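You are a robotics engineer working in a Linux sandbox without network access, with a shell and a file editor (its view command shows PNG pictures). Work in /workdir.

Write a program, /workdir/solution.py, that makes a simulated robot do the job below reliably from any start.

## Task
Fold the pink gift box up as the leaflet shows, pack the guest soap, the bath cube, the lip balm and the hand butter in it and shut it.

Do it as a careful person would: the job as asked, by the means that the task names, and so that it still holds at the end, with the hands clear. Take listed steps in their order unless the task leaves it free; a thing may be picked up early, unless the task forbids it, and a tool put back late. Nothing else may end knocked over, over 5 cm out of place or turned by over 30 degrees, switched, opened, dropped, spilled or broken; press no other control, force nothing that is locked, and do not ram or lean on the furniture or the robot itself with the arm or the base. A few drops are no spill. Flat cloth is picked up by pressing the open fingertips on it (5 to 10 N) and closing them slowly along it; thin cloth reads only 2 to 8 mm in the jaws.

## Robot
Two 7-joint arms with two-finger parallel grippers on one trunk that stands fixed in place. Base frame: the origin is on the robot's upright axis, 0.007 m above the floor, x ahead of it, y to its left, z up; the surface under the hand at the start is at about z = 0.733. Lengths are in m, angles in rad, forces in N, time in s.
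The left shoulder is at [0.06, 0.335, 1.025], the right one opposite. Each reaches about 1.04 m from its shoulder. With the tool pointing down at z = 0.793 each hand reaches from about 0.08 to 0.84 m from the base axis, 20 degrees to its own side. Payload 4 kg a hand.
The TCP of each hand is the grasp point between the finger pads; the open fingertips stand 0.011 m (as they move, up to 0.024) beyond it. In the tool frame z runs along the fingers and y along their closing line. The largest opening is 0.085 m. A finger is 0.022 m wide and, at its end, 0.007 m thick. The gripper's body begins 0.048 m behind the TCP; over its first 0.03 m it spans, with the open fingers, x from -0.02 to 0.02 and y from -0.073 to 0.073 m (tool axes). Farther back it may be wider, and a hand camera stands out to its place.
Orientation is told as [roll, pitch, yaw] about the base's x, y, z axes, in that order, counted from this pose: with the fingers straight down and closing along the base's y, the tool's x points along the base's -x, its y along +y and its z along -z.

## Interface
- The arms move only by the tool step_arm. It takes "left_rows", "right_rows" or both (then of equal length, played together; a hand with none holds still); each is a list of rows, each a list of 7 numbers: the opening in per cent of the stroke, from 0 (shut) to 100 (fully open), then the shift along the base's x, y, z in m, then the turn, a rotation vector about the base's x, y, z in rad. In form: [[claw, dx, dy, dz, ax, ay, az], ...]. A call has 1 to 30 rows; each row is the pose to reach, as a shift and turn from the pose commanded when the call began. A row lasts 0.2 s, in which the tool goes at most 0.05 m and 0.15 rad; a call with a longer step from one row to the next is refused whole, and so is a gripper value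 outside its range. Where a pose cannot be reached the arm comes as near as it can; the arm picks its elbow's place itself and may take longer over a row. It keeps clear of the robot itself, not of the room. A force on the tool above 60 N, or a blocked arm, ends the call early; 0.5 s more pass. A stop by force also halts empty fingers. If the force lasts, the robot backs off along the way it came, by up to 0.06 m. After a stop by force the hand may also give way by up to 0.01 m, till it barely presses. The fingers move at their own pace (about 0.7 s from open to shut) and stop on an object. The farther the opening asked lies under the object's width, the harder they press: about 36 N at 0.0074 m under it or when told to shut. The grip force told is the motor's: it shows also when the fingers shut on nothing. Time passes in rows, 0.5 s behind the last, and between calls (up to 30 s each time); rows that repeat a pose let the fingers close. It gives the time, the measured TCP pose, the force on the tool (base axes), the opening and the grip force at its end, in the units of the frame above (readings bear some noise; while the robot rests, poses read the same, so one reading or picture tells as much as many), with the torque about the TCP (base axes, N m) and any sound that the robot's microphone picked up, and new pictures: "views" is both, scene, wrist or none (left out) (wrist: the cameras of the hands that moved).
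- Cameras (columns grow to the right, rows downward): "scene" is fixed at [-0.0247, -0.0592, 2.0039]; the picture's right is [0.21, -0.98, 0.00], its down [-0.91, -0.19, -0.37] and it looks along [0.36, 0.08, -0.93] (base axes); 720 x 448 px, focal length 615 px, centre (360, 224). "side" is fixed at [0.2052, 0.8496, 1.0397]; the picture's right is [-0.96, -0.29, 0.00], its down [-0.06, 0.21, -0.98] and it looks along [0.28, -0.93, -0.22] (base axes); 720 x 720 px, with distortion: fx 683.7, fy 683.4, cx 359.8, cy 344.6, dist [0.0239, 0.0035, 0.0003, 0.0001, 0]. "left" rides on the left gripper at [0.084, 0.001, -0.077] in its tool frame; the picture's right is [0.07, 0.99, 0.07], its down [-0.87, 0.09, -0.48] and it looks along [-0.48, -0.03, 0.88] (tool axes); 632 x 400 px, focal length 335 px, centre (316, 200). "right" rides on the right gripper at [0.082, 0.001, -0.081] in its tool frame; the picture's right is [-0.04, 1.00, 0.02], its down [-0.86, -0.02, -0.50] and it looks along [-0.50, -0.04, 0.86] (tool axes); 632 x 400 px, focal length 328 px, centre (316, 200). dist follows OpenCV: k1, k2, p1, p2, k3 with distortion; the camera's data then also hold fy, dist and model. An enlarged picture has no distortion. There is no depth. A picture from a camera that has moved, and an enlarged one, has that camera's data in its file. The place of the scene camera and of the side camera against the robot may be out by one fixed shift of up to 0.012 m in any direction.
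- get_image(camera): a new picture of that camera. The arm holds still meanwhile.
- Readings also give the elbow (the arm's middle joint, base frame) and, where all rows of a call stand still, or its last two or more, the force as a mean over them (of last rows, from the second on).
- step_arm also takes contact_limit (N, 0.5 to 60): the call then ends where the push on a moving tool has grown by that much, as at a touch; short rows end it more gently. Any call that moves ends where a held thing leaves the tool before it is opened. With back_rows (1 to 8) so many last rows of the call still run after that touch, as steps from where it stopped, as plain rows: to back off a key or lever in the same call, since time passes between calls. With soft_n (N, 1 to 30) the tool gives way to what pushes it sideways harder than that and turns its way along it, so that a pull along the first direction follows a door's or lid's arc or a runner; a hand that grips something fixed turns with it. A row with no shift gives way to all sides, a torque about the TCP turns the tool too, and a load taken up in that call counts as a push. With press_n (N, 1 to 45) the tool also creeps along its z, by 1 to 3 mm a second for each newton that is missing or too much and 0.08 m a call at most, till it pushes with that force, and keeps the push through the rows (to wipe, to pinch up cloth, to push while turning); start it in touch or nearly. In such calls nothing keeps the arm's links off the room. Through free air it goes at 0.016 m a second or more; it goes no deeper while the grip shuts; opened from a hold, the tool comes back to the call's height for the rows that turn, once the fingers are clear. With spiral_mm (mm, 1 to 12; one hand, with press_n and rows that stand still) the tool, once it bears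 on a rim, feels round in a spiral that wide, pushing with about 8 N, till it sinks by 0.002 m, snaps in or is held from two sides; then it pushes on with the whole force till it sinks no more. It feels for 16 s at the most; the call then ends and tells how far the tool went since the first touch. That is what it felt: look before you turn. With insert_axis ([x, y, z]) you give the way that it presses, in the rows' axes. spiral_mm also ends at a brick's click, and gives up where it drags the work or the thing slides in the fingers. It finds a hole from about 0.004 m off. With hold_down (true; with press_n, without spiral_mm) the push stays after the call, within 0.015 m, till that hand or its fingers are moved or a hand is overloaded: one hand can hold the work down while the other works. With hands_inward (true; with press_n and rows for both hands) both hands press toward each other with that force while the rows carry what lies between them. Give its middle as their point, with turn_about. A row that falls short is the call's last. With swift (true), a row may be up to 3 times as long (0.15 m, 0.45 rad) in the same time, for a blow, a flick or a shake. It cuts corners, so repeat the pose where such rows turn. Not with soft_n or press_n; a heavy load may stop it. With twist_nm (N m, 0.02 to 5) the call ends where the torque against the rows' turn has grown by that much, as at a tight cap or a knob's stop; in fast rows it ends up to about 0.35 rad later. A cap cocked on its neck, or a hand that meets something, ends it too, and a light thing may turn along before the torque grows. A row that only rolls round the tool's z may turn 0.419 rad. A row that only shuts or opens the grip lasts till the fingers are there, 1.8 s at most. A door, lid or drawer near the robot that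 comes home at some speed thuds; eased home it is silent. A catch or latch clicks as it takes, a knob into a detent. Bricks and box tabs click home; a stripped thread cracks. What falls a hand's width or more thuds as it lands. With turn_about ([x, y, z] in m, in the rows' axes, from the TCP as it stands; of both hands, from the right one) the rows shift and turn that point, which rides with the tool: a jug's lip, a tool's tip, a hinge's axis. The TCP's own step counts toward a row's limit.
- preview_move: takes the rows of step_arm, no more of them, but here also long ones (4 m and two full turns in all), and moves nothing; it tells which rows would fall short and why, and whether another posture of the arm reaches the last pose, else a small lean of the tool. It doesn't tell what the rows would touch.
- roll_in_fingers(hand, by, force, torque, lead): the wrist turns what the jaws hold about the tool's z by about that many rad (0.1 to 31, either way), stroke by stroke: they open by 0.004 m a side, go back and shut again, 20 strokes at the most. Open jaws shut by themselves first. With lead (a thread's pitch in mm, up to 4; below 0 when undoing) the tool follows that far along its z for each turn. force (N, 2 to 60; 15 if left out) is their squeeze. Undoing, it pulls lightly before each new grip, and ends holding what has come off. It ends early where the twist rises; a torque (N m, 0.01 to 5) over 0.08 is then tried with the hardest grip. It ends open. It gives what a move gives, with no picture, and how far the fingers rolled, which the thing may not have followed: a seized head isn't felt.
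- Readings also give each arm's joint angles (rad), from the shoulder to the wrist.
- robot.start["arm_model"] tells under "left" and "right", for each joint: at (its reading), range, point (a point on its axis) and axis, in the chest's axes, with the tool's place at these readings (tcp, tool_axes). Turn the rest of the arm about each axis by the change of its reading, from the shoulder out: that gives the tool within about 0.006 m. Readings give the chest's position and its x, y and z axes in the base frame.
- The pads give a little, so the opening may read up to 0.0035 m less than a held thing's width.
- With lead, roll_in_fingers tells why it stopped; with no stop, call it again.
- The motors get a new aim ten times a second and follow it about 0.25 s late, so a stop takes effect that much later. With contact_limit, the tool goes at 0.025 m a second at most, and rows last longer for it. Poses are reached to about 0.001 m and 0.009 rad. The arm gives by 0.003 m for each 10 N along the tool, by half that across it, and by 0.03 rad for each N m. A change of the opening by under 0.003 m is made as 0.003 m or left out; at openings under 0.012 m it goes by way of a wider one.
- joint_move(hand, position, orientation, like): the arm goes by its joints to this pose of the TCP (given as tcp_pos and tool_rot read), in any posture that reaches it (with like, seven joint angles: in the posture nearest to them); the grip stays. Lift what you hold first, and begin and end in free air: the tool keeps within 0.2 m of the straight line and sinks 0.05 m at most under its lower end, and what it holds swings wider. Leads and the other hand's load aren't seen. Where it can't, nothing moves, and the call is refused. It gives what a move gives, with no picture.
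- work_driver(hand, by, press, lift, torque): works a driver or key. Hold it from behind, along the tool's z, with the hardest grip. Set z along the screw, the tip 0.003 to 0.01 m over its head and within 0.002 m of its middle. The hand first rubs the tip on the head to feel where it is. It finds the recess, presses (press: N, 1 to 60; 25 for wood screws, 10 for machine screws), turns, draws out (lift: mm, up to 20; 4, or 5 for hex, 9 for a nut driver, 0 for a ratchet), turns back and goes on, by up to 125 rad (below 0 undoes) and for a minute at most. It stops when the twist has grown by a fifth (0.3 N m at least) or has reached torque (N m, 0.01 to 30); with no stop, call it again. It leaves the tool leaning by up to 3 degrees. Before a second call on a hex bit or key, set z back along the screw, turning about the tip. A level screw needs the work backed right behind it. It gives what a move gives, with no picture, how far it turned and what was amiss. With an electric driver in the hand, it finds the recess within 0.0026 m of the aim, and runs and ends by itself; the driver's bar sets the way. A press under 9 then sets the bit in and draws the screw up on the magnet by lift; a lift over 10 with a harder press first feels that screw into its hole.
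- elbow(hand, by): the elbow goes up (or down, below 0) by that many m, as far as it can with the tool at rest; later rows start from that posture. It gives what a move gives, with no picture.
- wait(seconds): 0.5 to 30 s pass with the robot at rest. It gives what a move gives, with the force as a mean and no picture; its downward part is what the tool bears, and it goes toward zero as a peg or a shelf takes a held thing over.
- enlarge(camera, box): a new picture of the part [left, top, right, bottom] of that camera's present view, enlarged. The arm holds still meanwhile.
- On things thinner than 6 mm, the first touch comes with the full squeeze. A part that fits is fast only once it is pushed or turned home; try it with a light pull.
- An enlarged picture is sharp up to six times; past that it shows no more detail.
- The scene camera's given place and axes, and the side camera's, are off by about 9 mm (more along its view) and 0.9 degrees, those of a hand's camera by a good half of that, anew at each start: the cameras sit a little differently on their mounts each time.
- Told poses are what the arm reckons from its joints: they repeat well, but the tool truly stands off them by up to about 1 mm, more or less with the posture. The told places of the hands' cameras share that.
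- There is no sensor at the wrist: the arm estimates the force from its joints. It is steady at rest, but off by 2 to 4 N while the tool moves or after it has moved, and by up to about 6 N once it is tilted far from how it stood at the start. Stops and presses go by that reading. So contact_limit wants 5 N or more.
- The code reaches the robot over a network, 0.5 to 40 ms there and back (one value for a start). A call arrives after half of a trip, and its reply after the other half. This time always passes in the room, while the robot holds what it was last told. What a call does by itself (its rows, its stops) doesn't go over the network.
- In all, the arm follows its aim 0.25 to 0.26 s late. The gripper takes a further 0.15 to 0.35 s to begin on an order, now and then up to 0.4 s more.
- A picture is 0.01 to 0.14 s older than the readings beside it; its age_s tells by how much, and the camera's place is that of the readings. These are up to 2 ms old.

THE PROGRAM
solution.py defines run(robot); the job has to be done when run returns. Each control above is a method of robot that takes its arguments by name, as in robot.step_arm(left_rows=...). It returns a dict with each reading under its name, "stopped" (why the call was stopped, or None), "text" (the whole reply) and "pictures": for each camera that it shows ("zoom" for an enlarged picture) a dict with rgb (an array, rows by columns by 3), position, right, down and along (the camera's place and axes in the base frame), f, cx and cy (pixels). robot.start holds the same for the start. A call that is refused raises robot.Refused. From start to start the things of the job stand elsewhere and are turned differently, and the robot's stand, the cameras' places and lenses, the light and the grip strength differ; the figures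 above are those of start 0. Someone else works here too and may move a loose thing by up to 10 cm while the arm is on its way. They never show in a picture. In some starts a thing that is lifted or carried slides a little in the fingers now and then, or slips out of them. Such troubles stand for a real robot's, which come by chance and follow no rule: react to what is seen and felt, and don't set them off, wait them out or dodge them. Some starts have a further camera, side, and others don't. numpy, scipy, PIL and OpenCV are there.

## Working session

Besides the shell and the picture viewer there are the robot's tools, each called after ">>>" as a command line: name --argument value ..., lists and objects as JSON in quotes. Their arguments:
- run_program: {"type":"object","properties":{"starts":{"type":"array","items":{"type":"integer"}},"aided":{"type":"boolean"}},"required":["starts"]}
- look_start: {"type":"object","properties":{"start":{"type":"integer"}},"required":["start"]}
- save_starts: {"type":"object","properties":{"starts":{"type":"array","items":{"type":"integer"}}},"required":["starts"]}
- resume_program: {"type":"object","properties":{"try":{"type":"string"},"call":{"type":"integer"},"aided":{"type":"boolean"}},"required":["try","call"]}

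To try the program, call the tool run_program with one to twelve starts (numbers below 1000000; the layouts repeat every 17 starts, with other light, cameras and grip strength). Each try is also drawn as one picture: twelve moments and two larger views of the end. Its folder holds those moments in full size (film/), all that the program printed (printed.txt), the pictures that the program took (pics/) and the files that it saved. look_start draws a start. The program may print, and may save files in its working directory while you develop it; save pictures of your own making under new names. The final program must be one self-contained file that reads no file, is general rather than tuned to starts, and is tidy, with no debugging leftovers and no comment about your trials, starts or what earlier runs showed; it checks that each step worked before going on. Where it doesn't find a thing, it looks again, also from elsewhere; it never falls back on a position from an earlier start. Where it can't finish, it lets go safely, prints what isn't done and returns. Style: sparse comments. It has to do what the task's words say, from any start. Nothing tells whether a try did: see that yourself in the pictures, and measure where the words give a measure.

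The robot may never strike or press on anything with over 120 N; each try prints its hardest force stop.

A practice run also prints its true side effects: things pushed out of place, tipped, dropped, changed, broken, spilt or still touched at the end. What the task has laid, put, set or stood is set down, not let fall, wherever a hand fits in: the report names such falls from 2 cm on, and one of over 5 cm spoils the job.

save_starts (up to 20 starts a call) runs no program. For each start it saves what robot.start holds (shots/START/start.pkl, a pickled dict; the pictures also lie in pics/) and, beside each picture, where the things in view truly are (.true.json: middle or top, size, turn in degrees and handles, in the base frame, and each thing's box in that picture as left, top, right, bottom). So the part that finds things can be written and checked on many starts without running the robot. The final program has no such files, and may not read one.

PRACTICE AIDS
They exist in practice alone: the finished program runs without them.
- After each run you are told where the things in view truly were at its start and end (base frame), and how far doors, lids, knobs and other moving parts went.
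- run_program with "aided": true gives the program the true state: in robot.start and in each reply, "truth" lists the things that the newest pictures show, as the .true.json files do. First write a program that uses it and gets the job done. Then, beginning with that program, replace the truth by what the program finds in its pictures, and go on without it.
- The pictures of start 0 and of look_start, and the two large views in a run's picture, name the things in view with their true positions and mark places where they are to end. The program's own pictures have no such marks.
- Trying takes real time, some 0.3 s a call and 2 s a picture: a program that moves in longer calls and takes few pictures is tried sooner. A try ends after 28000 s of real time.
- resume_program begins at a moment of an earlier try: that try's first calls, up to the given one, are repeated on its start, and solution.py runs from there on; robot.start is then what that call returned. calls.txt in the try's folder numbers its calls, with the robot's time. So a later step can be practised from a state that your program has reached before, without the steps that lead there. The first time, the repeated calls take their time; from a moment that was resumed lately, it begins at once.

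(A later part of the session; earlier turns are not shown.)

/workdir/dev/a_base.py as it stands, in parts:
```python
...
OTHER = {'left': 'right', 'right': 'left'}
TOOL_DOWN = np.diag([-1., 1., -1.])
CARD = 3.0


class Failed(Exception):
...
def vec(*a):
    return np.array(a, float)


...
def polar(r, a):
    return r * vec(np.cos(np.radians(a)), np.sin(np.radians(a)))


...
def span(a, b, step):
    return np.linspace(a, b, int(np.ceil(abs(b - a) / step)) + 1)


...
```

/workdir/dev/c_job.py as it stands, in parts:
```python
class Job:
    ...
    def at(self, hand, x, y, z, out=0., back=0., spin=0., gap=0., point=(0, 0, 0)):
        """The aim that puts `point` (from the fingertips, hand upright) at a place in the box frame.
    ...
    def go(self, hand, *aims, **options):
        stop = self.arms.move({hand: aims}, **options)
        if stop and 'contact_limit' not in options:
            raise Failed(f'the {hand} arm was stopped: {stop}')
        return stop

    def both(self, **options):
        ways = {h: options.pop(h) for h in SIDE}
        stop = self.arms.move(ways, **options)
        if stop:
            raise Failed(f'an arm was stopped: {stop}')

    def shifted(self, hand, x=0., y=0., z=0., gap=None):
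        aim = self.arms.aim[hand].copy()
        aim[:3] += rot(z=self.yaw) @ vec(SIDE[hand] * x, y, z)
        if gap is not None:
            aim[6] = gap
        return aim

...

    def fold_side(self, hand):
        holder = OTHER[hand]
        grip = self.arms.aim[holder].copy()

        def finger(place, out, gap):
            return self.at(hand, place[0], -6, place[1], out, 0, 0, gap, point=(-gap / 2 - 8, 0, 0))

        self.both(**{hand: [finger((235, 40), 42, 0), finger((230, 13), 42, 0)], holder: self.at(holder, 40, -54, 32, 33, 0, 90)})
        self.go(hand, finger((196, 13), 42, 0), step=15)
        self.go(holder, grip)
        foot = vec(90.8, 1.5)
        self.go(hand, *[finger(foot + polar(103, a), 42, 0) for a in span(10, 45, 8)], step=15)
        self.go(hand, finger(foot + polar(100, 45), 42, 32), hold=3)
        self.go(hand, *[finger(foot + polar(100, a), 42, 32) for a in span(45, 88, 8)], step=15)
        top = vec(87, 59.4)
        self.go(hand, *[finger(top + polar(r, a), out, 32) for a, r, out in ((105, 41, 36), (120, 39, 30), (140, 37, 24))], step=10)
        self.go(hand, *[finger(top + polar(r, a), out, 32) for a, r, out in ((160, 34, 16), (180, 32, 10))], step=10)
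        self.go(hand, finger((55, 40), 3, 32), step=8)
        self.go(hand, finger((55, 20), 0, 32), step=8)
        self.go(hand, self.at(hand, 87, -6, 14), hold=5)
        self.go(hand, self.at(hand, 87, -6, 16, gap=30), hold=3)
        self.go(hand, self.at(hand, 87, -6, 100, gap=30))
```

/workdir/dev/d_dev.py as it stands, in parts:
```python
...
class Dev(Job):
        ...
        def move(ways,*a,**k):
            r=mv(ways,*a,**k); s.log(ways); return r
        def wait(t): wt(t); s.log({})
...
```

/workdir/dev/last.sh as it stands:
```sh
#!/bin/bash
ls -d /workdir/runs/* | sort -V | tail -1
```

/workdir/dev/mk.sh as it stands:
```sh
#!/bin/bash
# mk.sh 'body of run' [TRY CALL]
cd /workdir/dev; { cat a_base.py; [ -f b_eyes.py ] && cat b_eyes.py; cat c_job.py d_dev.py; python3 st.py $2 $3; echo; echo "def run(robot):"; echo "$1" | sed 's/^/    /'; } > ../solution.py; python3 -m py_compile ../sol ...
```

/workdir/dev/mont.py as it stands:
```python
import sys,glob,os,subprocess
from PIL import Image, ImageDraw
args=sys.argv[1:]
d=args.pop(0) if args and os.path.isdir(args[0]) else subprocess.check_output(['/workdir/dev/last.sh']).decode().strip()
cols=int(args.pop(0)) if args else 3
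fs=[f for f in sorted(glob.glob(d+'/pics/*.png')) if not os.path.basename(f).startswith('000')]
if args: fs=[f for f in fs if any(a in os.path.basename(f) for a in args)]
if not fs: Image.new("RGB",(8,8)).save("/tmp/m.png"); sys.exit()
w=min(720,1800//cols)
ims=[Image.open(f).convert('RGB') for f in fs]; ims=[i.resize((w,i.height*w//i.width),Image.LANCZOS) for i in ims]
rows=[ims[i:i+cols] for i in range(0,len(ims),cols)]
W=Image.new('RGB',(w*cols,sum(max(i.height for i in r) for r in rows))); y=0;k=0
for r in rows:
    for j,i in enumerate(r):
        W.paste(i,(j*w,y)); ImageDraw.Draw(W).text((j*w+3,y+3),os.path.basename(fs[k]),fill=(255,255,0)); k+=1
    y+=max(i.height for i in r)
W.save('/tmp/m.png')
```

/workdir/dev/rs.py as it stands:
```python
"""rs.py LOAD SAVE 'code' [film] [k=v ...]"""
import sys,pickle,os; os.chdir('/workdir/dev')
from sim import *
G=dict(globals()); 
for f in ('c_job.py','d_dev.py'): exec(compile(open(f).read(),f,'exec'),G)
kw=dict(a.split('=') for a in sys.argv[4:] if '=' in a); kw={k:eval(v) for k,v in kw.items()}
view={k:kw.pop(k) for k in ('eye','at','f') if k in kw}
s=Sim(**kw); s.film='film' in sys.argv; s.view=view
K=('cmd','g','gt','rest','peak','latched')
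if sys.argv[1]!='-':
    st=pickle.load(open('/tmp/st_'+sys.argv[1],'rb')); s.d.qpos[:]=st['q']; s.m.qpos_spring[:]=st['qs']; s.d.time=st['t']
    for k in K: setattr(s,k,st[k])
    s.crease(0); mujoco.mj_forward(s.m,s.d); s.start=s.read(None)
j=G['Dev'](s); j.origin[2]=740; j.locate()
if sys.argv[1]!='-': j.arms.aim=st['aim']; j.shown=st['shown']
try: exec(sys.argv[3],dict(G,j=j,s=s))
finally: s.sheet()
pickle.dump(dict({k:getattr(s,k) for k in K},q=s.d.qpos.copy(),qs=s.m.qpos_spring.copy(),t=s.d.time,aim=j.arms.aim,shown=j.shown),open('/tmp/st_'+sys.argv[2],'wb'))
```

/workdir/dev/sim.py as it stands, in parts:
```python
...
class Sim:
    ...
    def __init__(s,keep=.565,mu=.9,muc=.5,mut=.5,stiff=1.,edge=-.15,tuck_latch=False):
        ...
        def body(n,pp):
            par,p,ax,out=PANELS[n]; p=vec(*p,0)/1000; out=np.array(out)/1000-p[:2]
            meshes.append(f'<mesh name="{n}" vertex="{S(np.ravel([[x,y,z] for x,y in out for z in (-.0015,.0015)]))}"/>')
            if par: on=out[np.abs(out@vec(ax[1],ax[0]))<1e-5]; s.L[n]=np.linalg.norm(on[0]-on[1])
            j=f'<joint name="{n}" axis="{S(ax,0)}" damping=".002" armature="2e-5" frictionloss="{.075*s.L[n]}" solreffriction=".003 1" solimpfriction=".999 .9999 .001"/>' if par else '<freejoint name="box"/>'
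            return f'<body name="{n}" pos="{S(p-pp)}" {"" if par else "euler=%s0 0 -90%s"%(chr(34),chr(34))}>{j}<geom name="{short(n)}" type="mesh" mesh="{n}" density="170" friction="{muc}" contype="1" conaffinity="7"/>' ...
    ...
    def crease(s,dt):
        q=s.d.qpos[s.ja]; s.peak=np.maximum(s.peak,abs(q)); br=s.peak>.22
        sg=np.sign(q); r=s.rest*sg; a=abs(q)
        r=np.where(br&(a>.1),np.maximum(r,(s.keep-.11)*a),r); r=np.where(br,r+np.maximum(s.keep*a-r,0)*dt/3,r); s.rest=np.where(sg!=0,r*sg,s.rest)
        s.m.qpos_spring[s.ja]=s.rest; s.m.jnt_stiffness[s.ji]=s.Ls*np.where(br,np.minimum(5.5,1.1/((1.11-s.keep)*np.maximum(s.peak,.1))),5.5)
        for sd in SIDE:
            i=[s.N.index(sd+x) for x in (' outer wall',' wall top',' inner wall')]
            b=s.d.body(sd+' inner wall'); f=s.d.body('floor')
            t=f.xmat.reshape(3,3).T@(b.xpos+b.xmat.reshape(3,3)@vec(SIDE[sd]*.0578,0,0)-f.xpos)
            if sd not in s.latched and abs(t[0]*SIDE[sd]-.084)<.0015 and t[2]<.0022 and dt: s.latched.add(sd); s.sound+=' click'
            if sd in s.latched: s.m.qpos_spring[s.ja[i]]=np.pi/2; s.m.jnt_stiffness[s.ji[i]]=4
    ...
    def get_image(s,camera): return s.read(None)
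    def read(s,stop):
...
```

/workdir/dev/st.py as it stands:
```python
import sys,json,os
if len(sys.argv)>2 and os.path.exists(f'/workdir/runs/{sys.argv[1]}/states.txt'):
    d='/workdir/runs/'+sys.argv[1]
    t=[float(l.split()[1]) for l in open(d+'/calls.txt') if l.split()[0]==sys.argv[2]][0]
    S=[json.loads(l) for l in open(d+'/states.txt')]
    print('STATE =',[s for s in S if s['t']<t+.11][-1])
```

```bash
cd /workdir && cat > /tmp/t1.py <<'E'
h="right"
def roll(a,r,out,gap=18):
    d=np.radians(180-out-a)
    x,z=vec(90.8,59.4)+polar(r,a)+polar(1.5+max(3.3*abs(np.sin(d)),9.7*np.sin(d)-6*np.cos(d))-3,a-90)
    return j.at(h,x,-6,z,out,0,0,gap,point=(-gap/2-3.3,0,0))
j.go(h,roll(88,38,42),hold=2)
j.go(h,roll(90,19,42),step=8)
j.go(h,roll(110,19,40),roll(130,19,36),roll(150,19,32),step=5)
j.go(h,roll(170,19,28),roll(190,19,24),step=5)
j.arms.wait(5)
j.go(h,j.at(h,92.5,-6,42,12,gap=18,point=(9,0,0)),step=5)
j.go(h,j.at(h,92.5,-6,28,0,gap=18,point=(9,0,0)),step=5)
j.go(h,j.at(h,92.5,-6,10,0,gap=18,point=(9,0,0)),step=5)
j.go(h,j.at(h,92.5,-6,10,0,gap=13,point=(6.5,0,0)),hold=3)
j.go(h,j.at(h,92.5,-6,10,0,gap=9,point=(5,0,0)),hold=5)
j.go(h,j.at(h,87,-6,10,gap=30),hold=3); j.go(h,j.at(h,87,-6,100,gap=30))
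E
cd dev && python3 rs.py c x "h='right'
def finger(place, out, gap): return j.at(h, place[0], -6, place[1], out, 0, 0, gap, point=(-gap / 2 - 8, 0, 0))
j.verbose=False
grip=j.arms.aim['left'].copy(); foot=vec(90.8,1.5)
j.both(right=[finger((235, 40), 42, 0), finger((230, 13), 42, 0)], left=j.at('left', 40, -54, 32, 33, 0, 90))
j.go(h, finger((196, 13), 42, 0), step=15); j.go('left',grip)
j.go(h, *[finger(foot + polar(103, a), 42, 0) for a in span(10, 45, 8)], step=15)
j.go(h, *[finger(foot + polar(100, a), 42, 32) for a in span(45, 88, 8)], step=15)
j.verbose=True
$(cat /tmp/t1.py)"; cd ..; dev/mk.sh "j=Dev(robot); j.locate()
$(cat /tmp/t1.py)
j.note(robot.get_image(camera='right')); j.log({}); print(j.T['right back ear'])"
```

```text
95.2 odule> row=85 | Lpad/fw:72 Rbak/riw:1 Rpad/riw:1
96.3 odule> row=89 rwt=4 riw=3 | Lpad/fw:70 Rpad/riw:2 Rbak/riw:1
98.0 odule> Re[2 -0 3]F[2 -0 6] box[-2 -0 0 0 0] row=90 rwt=50 riw=7 | Lpad/fw:70 Rpad/riw:7 Rbak/riw:1 rfe/row:5
99.1 odule> Re[0 -0 6]F[1 -0 14] box[-2 -0 0 0 0] rwt=83 riw=10 | Lpad/fw:91 rfe/row:3 Rpad/riw:15 rbe/rwt:29
99.6 odule> box[-2 -0 0 0 0] rbe=95 rwt=85 | Lpad/fw:76 rfe/row:1 rbe/rwt:23 Rpad/riw:14 rbe/riw:1
100.5 odule> Re[-1 -0 4]F[-1 -0 9] box[-2 -0 0 0 0] bw=75 rbe=89 row=88 rwt=88 riw=53 | Lpad/fw:70 rfe/row:2 rbe/rwt:45 rbe/riw:11 Rpad/riw:18 rbe/row:1 Rpad/row:1
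101.8 odule> Re[-1 0 2]F[-1 -0 5] rfe=92 riw=75 | Lpad/fw:71 rbe/row:1 rbe/rwt:23 rbe/riw:5 Rpad/row:5 Rpad/riw:8 rfe/riw:0
103.1 odule> bw=77 rwt=91 riw=79 | Lpad/fw:70 rbe/row:1 rbe/rwt:13 rbe/riw:1 Rpad/riw:5 Rpad/row:4 rfe/riw:0
104.4 odule> rfe=90 riw=85 | Lpad/fw:70 rfe/riw:1 rbe/rwt:14 rbe/riw:1 Rpad/row:4 Rpad/riw:3
106.1 odule> row=90 riw=90 | Lpad/fw:73 rbe/rwt:4 rbe/riw:1 Rpad/row:4 Rpad/riw:2  click
107.4 odule> | Lpad/fw:70 rbe/rwt:2
108.3 odule> | Lpad/fw:71 rbe/rwt:2
```

>>> resume_program --try "022_start0" --call 72 --aided true

```text
start 0: the program crashed; ended at 169 s after 12 calls; force stops 0; side effects: gift box front is still touched; picture: runs/025_start0/film.png
truly, at the start (base frame, m): pink gift box middle [0.401, 0.168, 0.735], turned -143.0 degrees; guest soap middle [0.443, -0.129, 0.747], turned 4.0 degrees; pink gift box inside top [0.404, 0.165, 0.736], turned -143.0 degrees; bath cube middle [0.348, -0.189, 0.749], turned -96.0 degrees; lip balm middle [0.353, -0.122, 0.747], turned -90.0 degrees; hand butter middle [0.437, -0.191, 0.748], turned -90.0 degrees; pink gift box back wall middle [0.452, 0.102, 0.735], turned to -0.0 degrees (shut 90.0, open 0.0); gift tray middle [0.395, -0.156, 0.739], turned -90.0 degrees; pink gift box lid middle [0.502, 0.037, 0.735], turned to -0.0 degrees (shut 90.0, open 0.0); pink gift box left back ear middle [0.539, 0.171, 0.735], turned to 0.0 degrees (shut 90.0, open 0.0); pink gift box right back ear middle [0.363, 0.035, 0.735], turned to 0.0 degrees (shut 90.0, open 0.0); pink gift box left outer wall middle [0.497, 0.241, 0.735], turned to -0.0 degrees (shut 90.0, open 0.0); pink gift box right outer wall middle [0.306, 0.095, 0.735], turned to -0.0 degrees (shut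 90.0, open 0.0); pink gift box left lid wing middle [0.582, 0.098, 0.735], turned to 0.0 degrees (shut 90.0, open 0.0); pink gift box front wall middle [0.351, 0.233, 0.735], turned to 0.0 degrees (shut 90.0, open 0.0); pink gift box tuck flap middle [0.549, -0.024, 0.735], turned to -0.0 degrees (shut 90.0, open 0.0)
truly, at the end (base frame, m): pink gift box middle [0.386, 0.191, 0.735], turned -94.0 degrees; guest soap middle [0.443, -0.129, 0.747], turned 4.0 degrees; pink gift box inside top [0.39, 0.191, 0.736], turned -94.0 degrees; bath cube middle [0.348, -0.189, 0.749], turned -96.0 degrees; lip balm middle [0.354, -0.121, 0.747], turned -90.0 degrees; hand butter middle [0.437, -0.191, 0.748], turned -90.0 degrees; pink gift box right inner wall middle [0.38, 0.09, 0.802], turned to 47.7 degrees (shut 90.0, open 0.0); pink gift box front wall middle [0.332, 0.194, 0.764], turned to 90.0 degrees (shut 90.0, open 0.0); pink gift box left front ear middle [0.334, 0.305, 0.762], turned to -12.3 degrees (shut 90.0, open 0.0); pink gift box right lid wing middle [0.446, 0.086, 0.845], turned to 0.1 degrees (shut 90.0, open 0.0); pink gift box right wall top middle [0.378, 0.065, 0.784], turned to 48.7 degrees (shut 90.0, open 0.0); pink gift box right front ear middle [0.35, 0.105, 0.762], turned to 89.4 degrees (shut 90.0, open 0.0); pink gift box right back ear middle [0.414, 0.101, 0.765], turned to 88.4 degrees (shut 90.0, open 0.0); pink gift box right outer wall middle [0.379, 0.082, 0.758], turned to 52.2 degrees (shut 90.0, open 0.0); pink gift box left outer wall middle [0.393, 0.311, 0.735], turned to 0.6 degrees (shut 90.0, open 0.0); pink gift box lid middle [0.452, 0.187, 0.845], turned to 0.6 degrees (shut 90.0, open 0.0)
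truly, parts that move: pink gift box back wall turns from 90 (shut) to 0 (open) degrees: -0 at the start, -0 to 89.4 on the way, 83.4 at the end; pink gift box lid turns from 90 (shut) to 0 (open) degrees: -0 at the start, -0 to 1.5 on the way, 0.6 at the end; pink gift box left back ear turns from 90 (shut) to 0 (open) degrees: 0 at the start, -16.8 to 0 on the way, -16.3 at the end; pink gift box right back ear turns from 90 (shut) to 0 (open) degrees: 0 at the start, -16.8 to 159.2 on the way, 88.4 at the end; pink gift box left outer wall turns from 90 (shut) to 0 (open) degrees: -0 at the start, -0.1 to 3.1 on the way, 0.6 at the end; pink gift box right outer wall turns from 90 (shut) to 0 (open) degrees: -0 at the start, -0 to 91.1 on the way, 52.2 at the end; pink gift box left lid wing turns from 90 (shut) to 0 (open) degrees: 0 at the start, 0 to 0.1 on the way, 0.1 at the end; pink gift box front wall turns from 90 (shut) to 0 (open) degrees: 0 at the start, 0 to 90.1 on the way, 90 at the end
147.3 run riw=5 rwt=5 fw=90 lfe=-12 row=86 rfe=98 rbe=94
149.1 run riw=3 rwt=4 row=90
150.8 run Re[0 1 3]F[2 -2 4] box[-2 1 1 1 0] riw=9 rwt=50 rfe=108
151.9 run Re[-1 2 6]F[5 -2 10] box[-2 1 1 1 0] riw=15 rwt=74 rbe=99
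157.4 run box[-2 1 1 1 0] riw=13 rwt=81 rbe=101
158.3 run Re[-3 2 13]F[5 -3 20] Rgap20.0 box[-2 1 1 1 0] riw=29 rwt=78 rfe=113 bw=81
160.1 run Re[-4 1 26]F[9 -4 42] Rgap24.7 box[-2 1 1 1 0] riw=47 rwt=75 rfe=110 rbe=97
161.9 run Re[-4 2 36]F[13 -7 58] Rgap28.1 box[-2 1 1 1 0] riw=87 rwt=79 rfe=95 rbe=93
163.2 run Re[-7 2 36]F[11 -7 57] Rgap28.1 box[-2 1 1 1 0]
164.9 run Re[-8 2 36]F[7 -7 56] Rgap28.1 box[-2 1 1 1 0] bw=83
168.1 run Re[-7 1 9]F[-3 -1 11] Rgap33.5 riw=79 rwt=86 rfe=89 rbe=89
169.2 run riw=48 rwt=49 row=52 stopped in row 2 (right hand): the held thing left the tool; the commanded pose is now the measured one
Traceback (most recent call last):
  File "solution.py", line 414, in run
    j.go(h,j.at(h,87,-6,10,gap=30),hold=3); j.go(h,j.at(h,87,-6,100,gap=30))
                                            ~~~~^^^^^^^^^^^^^^^^^^^^^^^^^^^^
  File "solution.py", line 175, in go
    raise Failed(f'the {hand} arm was stopped: {stop}')
<run_path>.Failed: the right arm was stopped: stopped in row 2 (right hand): the held thing left the tool; the commanded pose is now the measured one
```

```bash
cd /workdir && python3 - <<'E'
s=open('dev/c_job.py').read()
s=s.replace("""        stop = self.arms.move({hand: aims}, **options)
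        if stop and""","""        stop = self.arms.move({hand: aims}, **options)
        if stop and 'left the tool' in stop:
            stop = self.arms.move({hand: aims[-1:]}, **options)
        if stop and""")
open('dev/c_job.py','w').write(s)
E
cat > /tmp/t1.py <<'E'
h="right"; o="left"
j.go(h,j.at(h,79,15,10,gap=32),step=8)
j.go(h,j.at(h,86.5,15,10,gap=12),hold=3)
j.go(o,j.shifted(o,gap=20),hold=2); j.go(o,j.at(o,50,-54,85,35,0,90,20))
j.go(o,j.at(o,0,-40,90,58,0,90),j.at(o,-84,-35,70,58,0,90,point=(11,0,0)),step=20)
j.go(o,j.at(o,-84,-35,57,58,0,90,point=(11,0,0)),step=4)
j.go(o,j.at(o,-84,-35,52,58,0,90,point=(11,0,0)),step=4)
j.go(h,j.at(h,87.4,15,10,gap=9),hold=5)
j.go(o,j.at(o,-84,-35,47,58,0,90,point=(11,0,0)),step=4)
j.robot.get_image(camera='left')
j.go(h,j.at(h,87,15,10,gap=30),hold=3)
j.go(o,j.at(o,-84,-35,70,58,0,90,point=(11,0,0)),j.at(o,0,-20,90,45,0,90,40),step=20)
j.go(h,j.at(h,87,0,100,gap=30))
E
cd dev && python3 rs.py c x "h='right'
def finger(place, out, gap): return j.at(h, place[0], -6, place[1], out, 0, 0, gap, point=(-gap / 2 - 8, 0, 0))
j.verbose=False
grip=j.arms.aim['left'].copy(); foot=vec(90.8,1.5)
j.both(right=[finger((235, 40), 42, 0), finger((230, 13), 42, 0)], left=j.at('left', 40, -54, 32, 33, 0, 90))
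j.go(h, finger((196, 13), 42, 0), step=15); j.go('left',grip)
j.go(h, *[finger(foot + polar(103, a), 42, 0) for a in span(10, 45, 8)], step=15)
j.go(h, *[finger(foot + polar(100, a), 42, 32) for a in span(45, 88, 8)], step=15)
top = vec(87, 59.4)
j.go(h, *[finger(top + polar(r, a), out, 32) for a, r, out in ((105, 41, 36), (120, 39, 30), (140, 37, 24),(160, 34, 16), (180, 32, 10))], step=10)
j.go(h, finger((55, 40), 3, 32),finger((55, 20), 0, 32), step=8)
j.verbose=True
$(cat /tmp/t1.py)"; cd ..; dev/mk.sh "j=Dev(robot); j.locate()
$(cat /tmp/t1.py)
j.note(robot.get_image(camera='left')); j.log({}); print(j.T['right back ear'])"
```

```text
98.8 odule> box[1 2 0 0 0] rwt=80 riw=76 | Lpad/fw:101 rbe/row:1 rbe/rwt:6 rbe/riw:4 Rpad/riw:4 rfe/riw:0 Rpad/row:4 Rlnk/row:2
100.1 odule> rfe=90 riw=96 | Lpad/fw:91 rfe/riw:2 rbe/row:1 rbe/rwt:8 rbe/riw:4 Rpad/row:5 Rpad/riw:4
101.2 odule> | Lpad/fw:64 rfe/riw:1 rbe/rwt:6 rbe/riw:1 Rpad/row:2 Rpad/riw:2
102.1 odule> | rfe/riw:1 rbe/rwt:5 rbe/riw:1 Rpad/row:2 Rpad/riw:2
104.2 odule> Le[-8 -0 1]F[-9 -1 3] box[8 2 0 0 0] | rfe/riw:2 rbe/rwt:4 rbe/riw:1 Rpad/row:2 Rpad/riw:2 Lknu/R_body:9 rfe/row:0
105.5 odule> Le[-8 -1 4]F[-9 -2 9] box[8 2 0 0 0] rwt=83 riw=94 | rfe/riw:2 rbe/rwt:4 rbe/riw:1 Rpad/row:3 Rpad/riw:2 Lknu/R_body:16
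106.4 odule> Le[-8 -1 5]F[-10 -2 12] box[8 2 0 0 0] bw=76 | rfe/riw:1 rbe/rwt:4 rbe/riw:1 Rpad/row:2 Rpad/riw:2 Lknu/R_body:16 Lcpl/R0drv:8
108.1 odule> Re[7 2 -4]F[9 2 -9] box[7 3 0 0 0] rwt=90 riw=90 | rfe/riw:0 rbe/rwt:16 rbe/riw:2 Rpad/row:3 Rpad/riw:2 Lcpl/R0drv:2 Lknu/R_body:14 rbe/row:0  click
109.0 odule> Le[-8 -2 5]F[-9 -2 13] box[7 3 0 0 0] bw=78 row=90 | rbe/rwt:9 Rpad/row:5 Rpad/riw:5 Lcpl/R0drv:10 Lknu/R_body:14 rfe/riw:1 rbe/riw:1
110.3 odule> Re[8 3 -5]F[10 3 -13] box[7 3 0 0 0] | rbe/rwt:3 Lcpl/R0drv:13
112.2 odule> box[1 5 0 0 0] | rbe/rwt:4 Lcpl/R0drv:13 Lknu/R_body:8 Lknu/R0drv:27 Lknu/R0cpl:14 Rpad/row:1 Lbak/R_body:37
113.3 odule> box[1 5 0 0 0] | rbe/rwt:3
```

>>> resume_program --try "022_start0" --call 76 --aided true

```text
start 0: the program crashed; ended at 168 s after 14 calls; force stops 0; side effects: gift box right side is still touched; gift box right inner is still touched; picture: runs/026_start0/film.png
truly, at the start (base frame, m): pink gift box middle [0.401, 0.168, 0.735], turned -143.0 degrees; guest soap middle [0.443, -0.129, 0.747], turned 4.0 degrees; pink gift box inside top [0.404, 0.165, 0.736], turned -143.0 degrees; bath cube middle [0.348, -0.189, 0.749], turned -96.0 degrees; lip balm middle [0.353, -0.122, 0.747], turned -90.0 degrees; hand butter middle [0.437, -0.191, 0.748], turned -90.0 degrees; pink gift box back wall middle [0.452, 0.102, 0.735], turned to -0.0 degrees (shut 90.0, open 0.0); gift tray middle [0.395, -0.156, 0.739], turned -90.0 degrees; pink gift box lid middle [0.502, 0.037, 0.735], turned to -0.0 degrees (shut 90.0, open 0.0); pink gift box left back ear middle [0.539, 0.171, 0.735], turned to 0.0 degrees (shut 90.0, open 0.0); pink gift box right back ear middle [0.363, 0.035,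 0.735], turned to 0.0 degrees (shut 90.0, open 0.0); pink gift box left outer wall middle [0.497, 0.241, 0.735], turned to -0.0 degrees (shut 90.0, open 0.0); pink gift box right outer wall middle [0.306, 0.095, 0.735], turned to -0.0 degrees (shut 90.0, open 0.0); pink gift box left lid wing middle [0.582, 0.098, 0.735], turned to 0.0 degrees (shut 90.0, open 0.0); pink gift box front wall middle [0.351, 0.233, 0.735], turned to 0.0 degrees (shut 90.0, open 0.0); pink gift box tuck flap middle [0.549, -0.024, 0.735], turned to -0.0 degrees (shut 90.0, open 0.0)
truly, at the end (base frame, m): pink gift box middle [0.371, 0.175, 0.798], turned -93.0 degrees; guest soap middle [0.443, -0.129, 0.747], turned 4.0 degrees; pink gift box inside top [0.375, 0.175, 0.8], turned -93.0 degrees; bath cube middle [0.348, -0.189, 0.749], turned -96.0 degrees; lip balm middle [0.354, -0.121, 0.747], turned -90.0 degrees; hand butter middle [0.437, -0.191, 0.748], turned -90.0 degrees; pink gift box right outer wall middle [0.368, 0.099, 0.856], turned to 88.6 degrees (shut 90.0, open 0.0); pink gift box right inner wall middle [0.369, 0.117, 0.858], turned to 102.9 degrees (shut 90.0, open 0.0); pink gift box right wall top middle [0.369, 0.111, 0.885], turned to 53.9 degrees (shut 90.0, open 0.0); pink gift box right front ear middle [0.336, 0.104, 0.855], turned to 89.4 degrees (shut 90.0, open 0.0); pink gift box front wall middle [0.316, 0.187, 0.826], turned to 86.5 degrees (shut 90.0, open 0.0); pink gift box back wall middle [0.43, 0.182, 0.825], turned to 81.6 degrees (shut 90.0, open 0.0); pink gift box right lid wing middle [0.442, 0.113, 0.935], turned to -1.4 degrees (shut 90.0, open 0.0); pink gift box lid middle [0.445, 0.208, 0.901], turned to -1.3 degrees (shut 90.0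, open 0.0); pink gift box left front ear middle [0.316, 0.291, 0.788], turned to -12.3 degrees (shut 90.0, open 0.0); pink gift box left outer wall middle [0.377, 0.289, 0.759], turned to 2.0 degrees (shut 90.0, open 0.0)
truly, parts that move: pink gift box back wall turns from 90 (shut) to 0 (open) degrees: -0 at the start, -0 to 82 on the way, 81.6 at the end; pink gift box lid turns from 90 (shut) to 0 (open) degrees: -0 at the start, -1.3 to 0.8 on the way, -1.3 at the end; pink gift box left back ear turns from 90 (shut) to 0 (open) degrees: 0 at the start, 0 to 0 on the way, 0 at the end; pink gift box right back ear turns from 90 (shut) to 0 (open) degrees: 0 at the start, 0 to 0 on the way, 0 at the end; pink gift box left outer wall turns from 90 (shut) to 0 (open) degrees: -0 at the start, -0 to 2 on the way, 2 at the end; pink gift box right outer wall turns from 90 (shut) to 0 (open) degrees: -0 at the start, -0 to 90.2 on the way, 88.6 at the end; pink gift box left lid wing turns from 90 (shut) to 0 (open) degrees: 0 at the start, 0 to 0.1 on the way, 0.1 at the end; pink gift box front wall turns from 90 (shut) to 0 (open) degrees: 0 at the start, 0 to 90.4 on the way, 86.5 at the end
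152.1 run Re[1 -1 -1]F[2 -4 3] riw=85 rwt=74 row=89 rfe=92 fw=90 lfe=-12 bw=81
153.4 run Re[1 -0 -2]F[1 -2 0] box[1 1 2 0 1] riw=107 rwt=70 rfe=90
155.3 run box[1 1 2 0 1]
156.2 run box[1 1 2 0 1]
158.3 run Le[-1 -1 -1]F[-4 -2 0] box[5 4 1 0 0]
159.6 run Le[-1 -1 2]F[-5 -4 12] box[5 5 1 -1 0] riw=108 fw=86
160.5 run Le[-1 -1 2]F[-5 -4 10] box[6 6 1 -1 0]
162.6 run Re[7 4 -7]F[5 5 -1] box[6 5 1 -1 0] riw=111 row=90
163.5 run Le[-2 -2 4]F[-6 -3 13] box[6 5 1 0 0]
165.2 run Re[9 6 -6]F[7 7 -8] box[7 6 1 0 0] riw=104 rwt=67
167.1 run Le[0 0 -2]F[1 4 0] box[9 0 3 0 1] riw=100 rwt=59 row=89
168.2 run box[18 -15 64 0 19] riw=103 rwt=54 low=2
168.2 odule> box[18 -15 64 0 19]
Traceback (most recent call last):
  File "solution.py", line 414, in run
    j.note(robot.get_image(camera='left')); j.log({}); print(j.T['right back ear'])
                                                             ~~~^^^^^^^^^^^^^^^^^^
KeyError: 'right back ear'
```

```bash
cd /workdir && tail -4 runs/025_start0/calls.txt; cat > /tmp/t1.py <<'E'
h="right"
robot.get_image(camera='right')
j.go(h,j.at(h,87,-6,16,gap=45),hold=3)
robot.get_image(camera='right')
j.go(h,j.at(h,87,-6,10,gap=22),hold=3)
j.go(h,j.at(h,87,-6,10,gap=16),hold=3)
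j.go(h,j.at(h,87,-6,10,gap=12),hold=3)
j.go(h,j.at(h,87,-6,10,gap=9),hold=5)
j.go(h,j.at(h,87,-6,10,gap=30),hold=3)
E
dev/mk.sh "j=Dev(robot)
$(cat /tmp/t1.py)
j.note(robot.get_image(camera='right')); j.log({})" 025_start0 83
```

```text
81 163.2 s step_arm
82 164.9 s step_arm
83 168.1 s step_arm
84 169.2 s step_arm
```

>>> resume_program --try "025_start0" --call 83 --aided true

```text
start 0: the program ran to its end; ended at 179 s after 10 calls; force stops 0; side effects: gift box front is still touched; picture: runs/027_start0/film.png
truly, at the start (base frame, m): pink gift box middle [0.401, 0.168, 0.735], turned -143.0 degrees; guest soap middle [0.443, -0.129, 0.747], turned 4.0 degrees; pink gift box inside top [0.404, 0.165, 0.736], turned -143.0 degrees; bath cube middle [0.348, -0.189, 0.749], turned -96.0 degrees; lip balm middle [0.353, -0.122, 0.747], turned -90.0 degrees; hand butter middle [0.437, -0.191, 0.748], turned -90.0 degrees; pink gift box back wall middle [0.452, 0.102, 0.735], turned to -0.0 degrees (shut 90.0, open 0.0); gift tray middle [0.395, -0.156, 0.739], turned -90.0 degrees; pink gift box lid middle [0.502, 0.037, 0.735], turned to -0.0 degrees (shut 90.0, open 0.0); pink gift box left back ear middle [0.539, 0.171, 0.735], turned to 0.0 degrees (shut 90.0, open 0.0); pink gift box right back ear middle [0.363, 0.035, 0.735], turned to 0.0 degrees (shut 90.0, open 0.0); pink gift box left outer wall middle [0.497, 0.241, 0.735], turned to -0.0 degrees (shut 90.0, open 0.0); pink gift box right outer wall middle [0.306, 0.095, 0.735], turned to -0.0 degrees (shut 90.0, open 0.0); pink gift box left lid wing middle [0.582, 0.098, 0.735], turned to 0.0 degrees (shut 90.0, open 0.0); pink gift box front wall middle [0.351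, 0.233, 0.735], turned to 0.0 degrees (shut 90.0, open 0.0); pink gift box tuck flap middle [0.549, -0.024, 0.735], turned to -0.0 degrees (shut 90.0, open 0.0)
truly, at the end (base frame, m): pink gift box middle [0.387, 0.191, 0.735], turned -94.0 degrees; guest soap middle [0.443, -0.129, 0.747], turned 4.0 degrees; pink gift box inside top [0.391, 0.191, 0.736], turned -94.0 degrees; bath cube middle [0.348, -0.189, 0.749], turned -96.0 degrees; lip balm middle [0.354, -0.121, 0.747], turned -90.0 degrees; hand butter middle [0.437, -0.191, 0.748], turned -90.0 degrees; pink gift box right inner wall middle [0.381, 0.107, 0.766], turned to 104.4 degrees (shut 90.0, open 0.0); pink gift box right outer wall middle [0.381, 0.1, 0.764], turned to 89.7 degrees (shut 90.0, open 0.0); pink gift box right front ear middle [0.351, 0.106, 0.762], turned to 89.5 degrees (shut 90.0, open 0.0); pink gift box right wall top middle [0.381, 0.104, 0.794], turned to 74.7 degrees (shut 90.0, open 0.0); pink gift box front wall middle [0.333, 0.194, 0.764], turned to 90.0 degrees (shut 90.0, open 0.0); pink gift box left front ear middle [0.334, 0.305, 0.762], turned to -12.3 degrees (shut 90.0, open 0.0); pink gift box left outer wall middle [0.394, 0.311, 0.735], turned to 0.6 degrees (shut 90.0, open 0.0); pink gift box back wall middle [0.444, 0.188, 0.764], turned to 83.4 degrees (shut 90.0, open 0.0); pink gift box right lid wing middle [0.446, 0.087, 0.845], turned to 0.1 degrees (shut 90.0, open 0.0); pink gift box left wall top middle [0.396, 0.343, 0.736], turned to 1.0 degrees (shut 90.0, open 0.0)
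truly, parts that move: pink gift box back wall turns from 90 (shut) to 0 (open) degrees: -0 at the start, -0 to 83.4 on the way, 83.4 at the end; pink gift box lid turns from 90 (shut) to 0 (open) degrees: -0 at the start, -0 to 0.9 on the way, 0.7 at the end; pink gift box left back ear turns from 90 (shut) to 0 (open) degrees: 0 at the start, -16.3 to 0 on the way, -16.3 at the end; pink gift box right back ear turns from 90 (shut) to 0 (open) degrees: 0 at the start, 0 to 101.4 on the way, 89.5 at the end; pink gift box left outer wall turns from 90 (shut) to 0 (open) degrees: -0 at the start, -0 to 0.9 on the way, 0.6 at the end; pink gift box right outer wall turns from 90 (shut) to 0 (open) degrees: -0 at the start, -0 to 91.1 on the way, 89.7 at the end; pink gift box left lid wing turns from 90 (shut) to 0 (open) degrees: 0 at the start, 0 to 0 on the way, 0 at the end; pink gift box front wall turns from 90 (shut) to 0 (open) degrees: 0 at the start, 0 to 90.1 on the way, 90 at the end
169.4 run riw=74 rwt=80 row=88 lbe=-16
170.7 run Re[-2 -0 0]F[-2 -1 -1] riw=86
173.0 run riw=105 rwt=74 row=90 stopped in row 4 (right hand): the held thing left the tool; the commanded pose is now the measured one
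```

```bash
cd /workdir && ls runs/027_start0/pics | grep png; python3 dev/mont.py 3 right
```

```text
110_right.png
113_right.png
121_right.png
```

View /tmp/m.png

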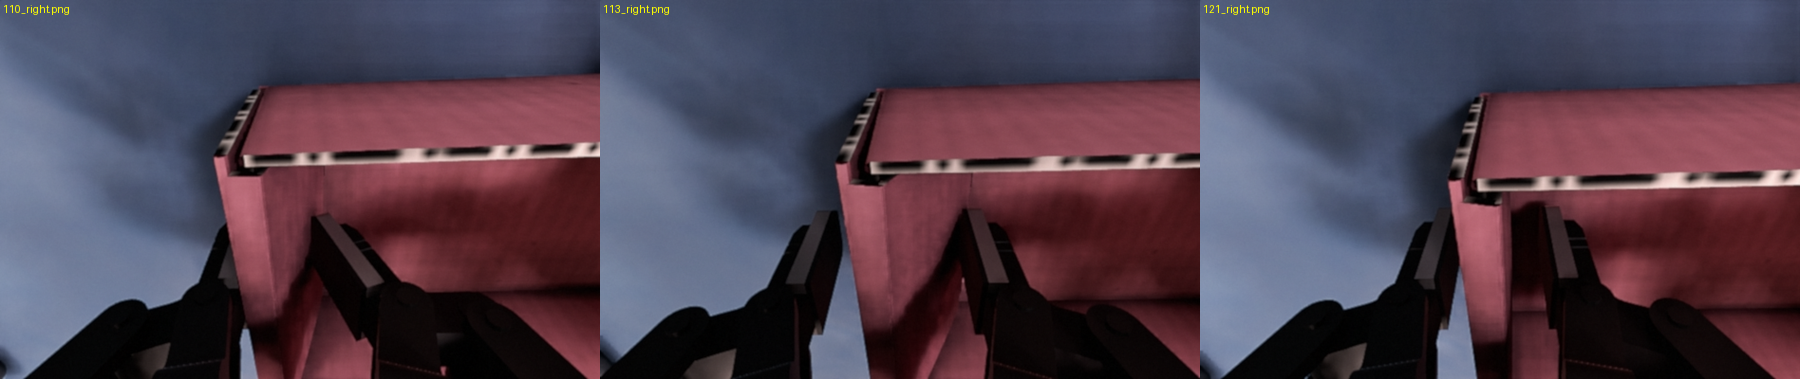

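```bash
cd /workdir && tail -2 runs/027_start0/calls.txt; cat > /tmp/t1.py <<'E'
h="right"
j.go(h,j.at(h,87,-6,75,gap=30)); j.go(h,j.at(h,87,-6,72),hold=3)
for z in (62,59,56,52): j.go(h,j.at(h,87,-6,z),step=4)
j.go(h,j.at(h,87,-6,72))
j.go(h,j.at(h,87,-6,52),step=4); j.arms.wait(5)
j.go(h,j.at(h,87,-6,100)); j.go("left",j.shifted("left",gap=30),hold=3); j.arms.wait(10)
E
dev/mk.sh "j=Dev(robot)
$(cat /tmp/t1.py)
j.note(robot.get_image(camera='right')); j.log({})" 027_start0 93
```

```text
92 179.4 s step_arm
93 179.4 s get_image
```

>>> resume_program --try "027_start0" --call 93 --aided true

```text
start 0: the program ran to its end; ended at 206 s after 13 calls; force stops 0; side effects: the hand isn't clear of gift box; picture: runs/028_start0/film.png
truly, at the start (base frame, m): pink gift box middle [0.401, 0.168, 0.735], turned -143.0 degrees; guest soap middle [0.443, -0.129, 0.747], turned 4.0 degrees; pink gift box inside top [0.404, 0.165, 0.736], turned -143.0 degrees; bath cube middle [0.348, -0.189, 0.749], turned -96.0 degrees; lip balm middle [0.353, -0.122, 0.747], turned -90.0 degrees; hand butter middle [0.437, -0.191, 0.748], turned -90.0 degrees; pink gift box back wall middle [0.452, 0.102, 0.735], turned to -0.0 degrees (shut 90.0, open 0.0); gift tray middle [0.395, -0.156, 0.739], turned -90.0 degrees; pink gift box lid middle [0.502, 0.037, 0.735], turned to -0.0 degrees (shut 90.0, open 0.0); pink gift box left back ear middle [0.539, 0.171, 0.735], turned to 0.0 degrees (shut 90.0, open 0.0); pink gift box right back ear middle [0.363, 0.035, 0.735], turned to 0.0 degrees (shut 90.0, open 0.0); pink gift box left outer wall middle [0.497, 0.241, 0.735], turned to -0.0 degrees (shut 90.0, open 0.0); pink gift box right outer wall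 middle [0.306, 0.095, 0.735], turned to -0.0 degrees (shut 90.0, open 0.0); pink gift box left lid wing middle [0.582, 0.098, 0.735], turned to 0.0 degrees (shut 90.0, open 0.0); pink gift box front wall middle [0.351, 0.233, 0.735], turned to 0.0 degrees (shut 90.0, open 0.0); pink gift box tuck flap middle [0.549, -0.024, 0.735], turned to -0.0 degrees (shut 90.0, open 0.0)
truly, at the end (base frame, m): pink gift box middle [0.386, 0.191, 0.735], turned -94.0 degrees; guest soap middle [0.443, -0.129, 0.747], turned 4.0 degrees; pink gift box inside top [0.39, 0.191, 0.736], turned -94.0 degrees; bath cube middle [0.348, -0.189, 0.749], turned -96.0 degrees; lip balm middle [0.354, -0.121, 0.747], turned -90.0 degrees; hand butter middle [0.437, -0.191, 0.748], turned -90.0 degrees; pink gift box front wall middle [0.333, 0.194, 0.764], turned to 90.0 degrees (shut 90.0, open 0.0); pink gift box left front ear middle [0.334, 0.305, 0.762], turned to -12.3 degrees (shut 90.0, open 0.0); pink gift box right wall top middle [0.381, 0.103, 0.793], turned to 84.6 degrees (shut 90.0, open 0.0); pink gift box right lid wing middle [0.437, 0.087, 0.846], turned to 0.1 degrees (shut 90.0, open 0.0); pink gift box right inner wall middle [0.381, 0.107, 0.765], turned to 94.7 degrees (shut 90.0, open 0.0); pink gift box right outer wall middle [0.381, 0.1, 0.764], turned to 89.5 degrees (shut 90.0, open 0.0); pink gift box right front ear middle [0.351, 0.105, 0.762], turned to 89.5 degrees (shut 90.0, open 0.0); pink gift box left outer wall middle [0.394, 0.311, 0.735], turned to 0.6 degrees (shut 90.0, open 0.0); pink gift box lid middle [0.443, 0.187, 0.845], turned to 0.7 degrees (shut 90.0, open 0.0); pink gift box back wall middle [0.441, 0.188, 0.764], turned to 88.1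 degrees (shut 90.0, open 0.0)
truly, parts that move: pink gift box back wall turns from 90 (shut) to 0 (open) degrees: -0 at the start, -0 to 88.1 on the way, 88.1 at the end; pink gift box lid turns from 90 (shut) to 0 (open) degrees: -0 at the start, -0 to 0.7 on the way, 0.7 at the end; pink gift box left back ear turns from 90 (shut) to 0 (open) degrees: 0 at the start, 0 to 0 on the way, 0 at the end; pink gift box right back ear turns from 90 (shut) to 0 (open) degrees: 0 at the start, 0 to 0 on the way, 0 at the end; pink gift box left outer wall turns from 90 (shut) to 0 (open) degrees: -0 at the start, -0 to 0.6 on the way, 0.6 at the end; pink gift box right outer wall turns from 90 (shut) to 0 (open) degrees: -0 at the start, -0 to 90.5 on the way, 89.5 at the end; pink gift box left lid wing turns from 90 (shut) to 0 (open) degrees: 0 at the start, 0 to 0 on the way, 0 at the end; pink gift box front wall turns from 90 (shut) to 0 (open) degrees: 0 at the start, 0 to 90 on the way, 90 at the end
183.5 run riw=102 rwt=77
184.2 run Re[-1 0 3]F[-0 -1 6] riw=99 rwt=80 bw=85 heard: click, click
184.9 run Re[-1 0 6]F[1 -1 10] bw=88
185.6 run Re[-1 0 9]F[3 -2 16] riw=95 rwt=84
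187.8 run Re[-1 0 9]F[6 -3 17]
```

```bash
cd /workdir && sed -n 62,68p runs/022_start0/calls.txt; python3 - <<'E'
s=open('dev/c_job.py').read()
i=s.index("    def fold_side(self, hand):")
s=s[:i]+'''    def right_back_wall(self, hand):
        def flap(angle, x=52):
            return self.at(hand, x, *(vec(54, 1.5) + polar(184, angle) + polar(14.5, angle - 90)), 55, 0, 90)

        self.go(hand, self.at(hand, 190, 20, 150, 45, 0, 90), flap(85, 150), flap(66, 105), flap(66))
        self.go(hand, flap(85), flap(99), step=20)
        self.arms.wait(3)
        self.go(hand, flap(84), step=10)
        self.go(hand, flap(84, 150), self.at(hand, 200, 20, 130, 42, 0, 45))

    def finger(self, hand, place, out, gap):
        """The aim that puts the back of the inner finger at this x and z."""
        return self.at(hand, place[0], -6, place[1], out, 0, 0, gap, point=(-gap / 2 - 8, 0, 0))

    def raise_side(self, hand):
        holder = OTHER[hand]
        grip = self.arms.aim[holder].copy()
        self.both(**{hand: [self.finger(hand, (235, 40), 42, 0), self.finger(hand, (230, 13), 42, 0)],
                     holder: self.at(holder, 40, -54, 32, 33, 0, 90)})
        self.go(hand, self.finger(hand, (196, 13), 42, 0), step=15)
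        self.go(holder, grip)
        self.go(hand, *[self.finger(hand, WALL_FOOT + polar(103, a), 42, 0) for a in span(10, 45, 8)], step=15)
        self.go(hand, self.finger(hand, WALL_FOOT + polar(100, 45), 42, 32), hold=3)
        self.go(hand, *[self.finger(hand, WALL_FOOT + polar(100, a), 42, 32) for a in span(45, 88, 8)], step=15)

    def roll_side(self, hand):
        over = ((105, 41, 36), (120, 39, 30), (140, 37, 24), (160, 34, 16), (180, 32, 10), (187, 32, 10))
        self.go(hand, *[self.finger(hand, vec(87, 59.4) + polar(r, a), out, 32) for a, r, out in over], step=10)
        self.arms.wait(5)
        self.go(hand, self.finger(hand, (54, 40), 3, 32), step=8)
        self.go(hand, self.finger(hand, (54, 24), 0, 32), step=8)
        self.go(hand, self.at(hand, 87, -6, 24, gap=13), hold=2)
        self.go(hand, self.at(hand, 87, -6, 24, gap=9), hold=5)
        self.go(hand, self.at(hand, 87, -6, 8, gap=9), step=4)
        self.go(hand, self.at(hand, 87, -6, 12, gap=30), hold=3)
        self.go(hand, self.at(hand, 87, -6, 75, gap=30))
        self.go(hand, self.at(hand, 87, -6, 72), hold=3)
        self.go(hand, self.at(hand, 87, -6, 48), step=4)
        self.go(hand, self.at(hand, 87, -6, 90))
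'''
open('dev/c_job.py','w').write(s)
s=open('dev/a_base.py').read()
s=s.replace("CARD = 3.0\n","CARD = 3.0\nWALL_FOOT = np.array([90.8, 1.5])\n")
open('dev/a_base.py','w').write(s)
s=open('dev/sim.py').read()
s=s.replace("out=np.array(out)/1000-p[:2]\n","out=np.array(out,float)\n            if 'ear' in n: out[abs(out[:,1])>100,1]*=1.013\n            out=out/1000-p[:2]\n").replace("s.sound+=' click'","s.sound+='heard: click, click'")
open('dev/sim.py','w').write(s)
E
cd dev; python3 rs.py c x 'j.right_back_wall("right"); j.verbose=False; j.raise_side("right"); j.verbose=True; j.roll_side("right")' | sed 's/Lpad.fw:[0-9]*//'; ./mk.sh 'j=Dev(robot); j.locate(); j.right_back_wall("right"); j.raise_side("right"); j.roll_side("right")'
```

```text
62 133.6 s wait
63 136.2 s step_arm
64 137.5 s step_arm
65 137.5 s get_image
66 137.5 s get_image
67 138.6 s step_arm
68 139.7 s step_arm
91.3 k_wall | 
93.2 k_wall fw=91 bw=96 l=2 |  Rbak/tf:1
93.5 k_wall |  Rbak/tf:0
95.0 k_wall bw=84 |  Rbak/tf:0
97.3 k_wall fw=90 bw=79 l=0 |  Rbak/tf:0
108.0 l_side Re[-0 0 2]F[-0 0 5] row=87 rwt=78 riw=29 |  lbe/low:0 Rbak/riw:1 Rpad/riw:6 rfe/row:3 rbe/rwt:6 rbe/riw:9
108.5 l_side rbe=92 |  rbe/rwt:1 rbe/riw:6 Rpad/riw:5
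109.4 l_side Re[-0 0 2]F[-0 -0 5] rbe=94 row=90 rwt=77 riw=58 |  rbe/rwt:8 rbe/riw:12 Rpad/riw:6 rfe/row:1
110.3 l_side rfe=94 rbe=89 row=88 rwt=78 riw=71 |  rbe/rwt:9 rbe/riw:7 Rpad/riw:6 rfe/riw:1 rbe/row:1 Rpad/row:2
111.4 l_side rfe=91 bw=81 riw=96 |  rbe/rwt:12 rbe/riw:8 Rpad/row:6 Rpad/riw:4 rfe/riw:1
113.1 l_side bw=83 row=90 rwt=90 riw=90 |  rbe/rwt:61 rbe/riw:5 Rpad/row:6 Rpad/riw:4 rbe/row:1 heard: click, click
114.4 l_side lwt=0 |  rbe/rwt:7 Rpad/row:8 Rpad/riw:5
115.7 l_side |  rbe/rwt:1
116.6 l_side |  rbe/rwt:1
117.9 l_side |  rbe/rwt:1
119.6 l_side Re[-0 -0 13]F[-0 -1 32] |  rbe/rwt:2 Rpad/rwt:36 rbe/riw:0 rfe/row:0
120.3 l_side |  rbe/rwt:1 Rpad/rwt:12
```

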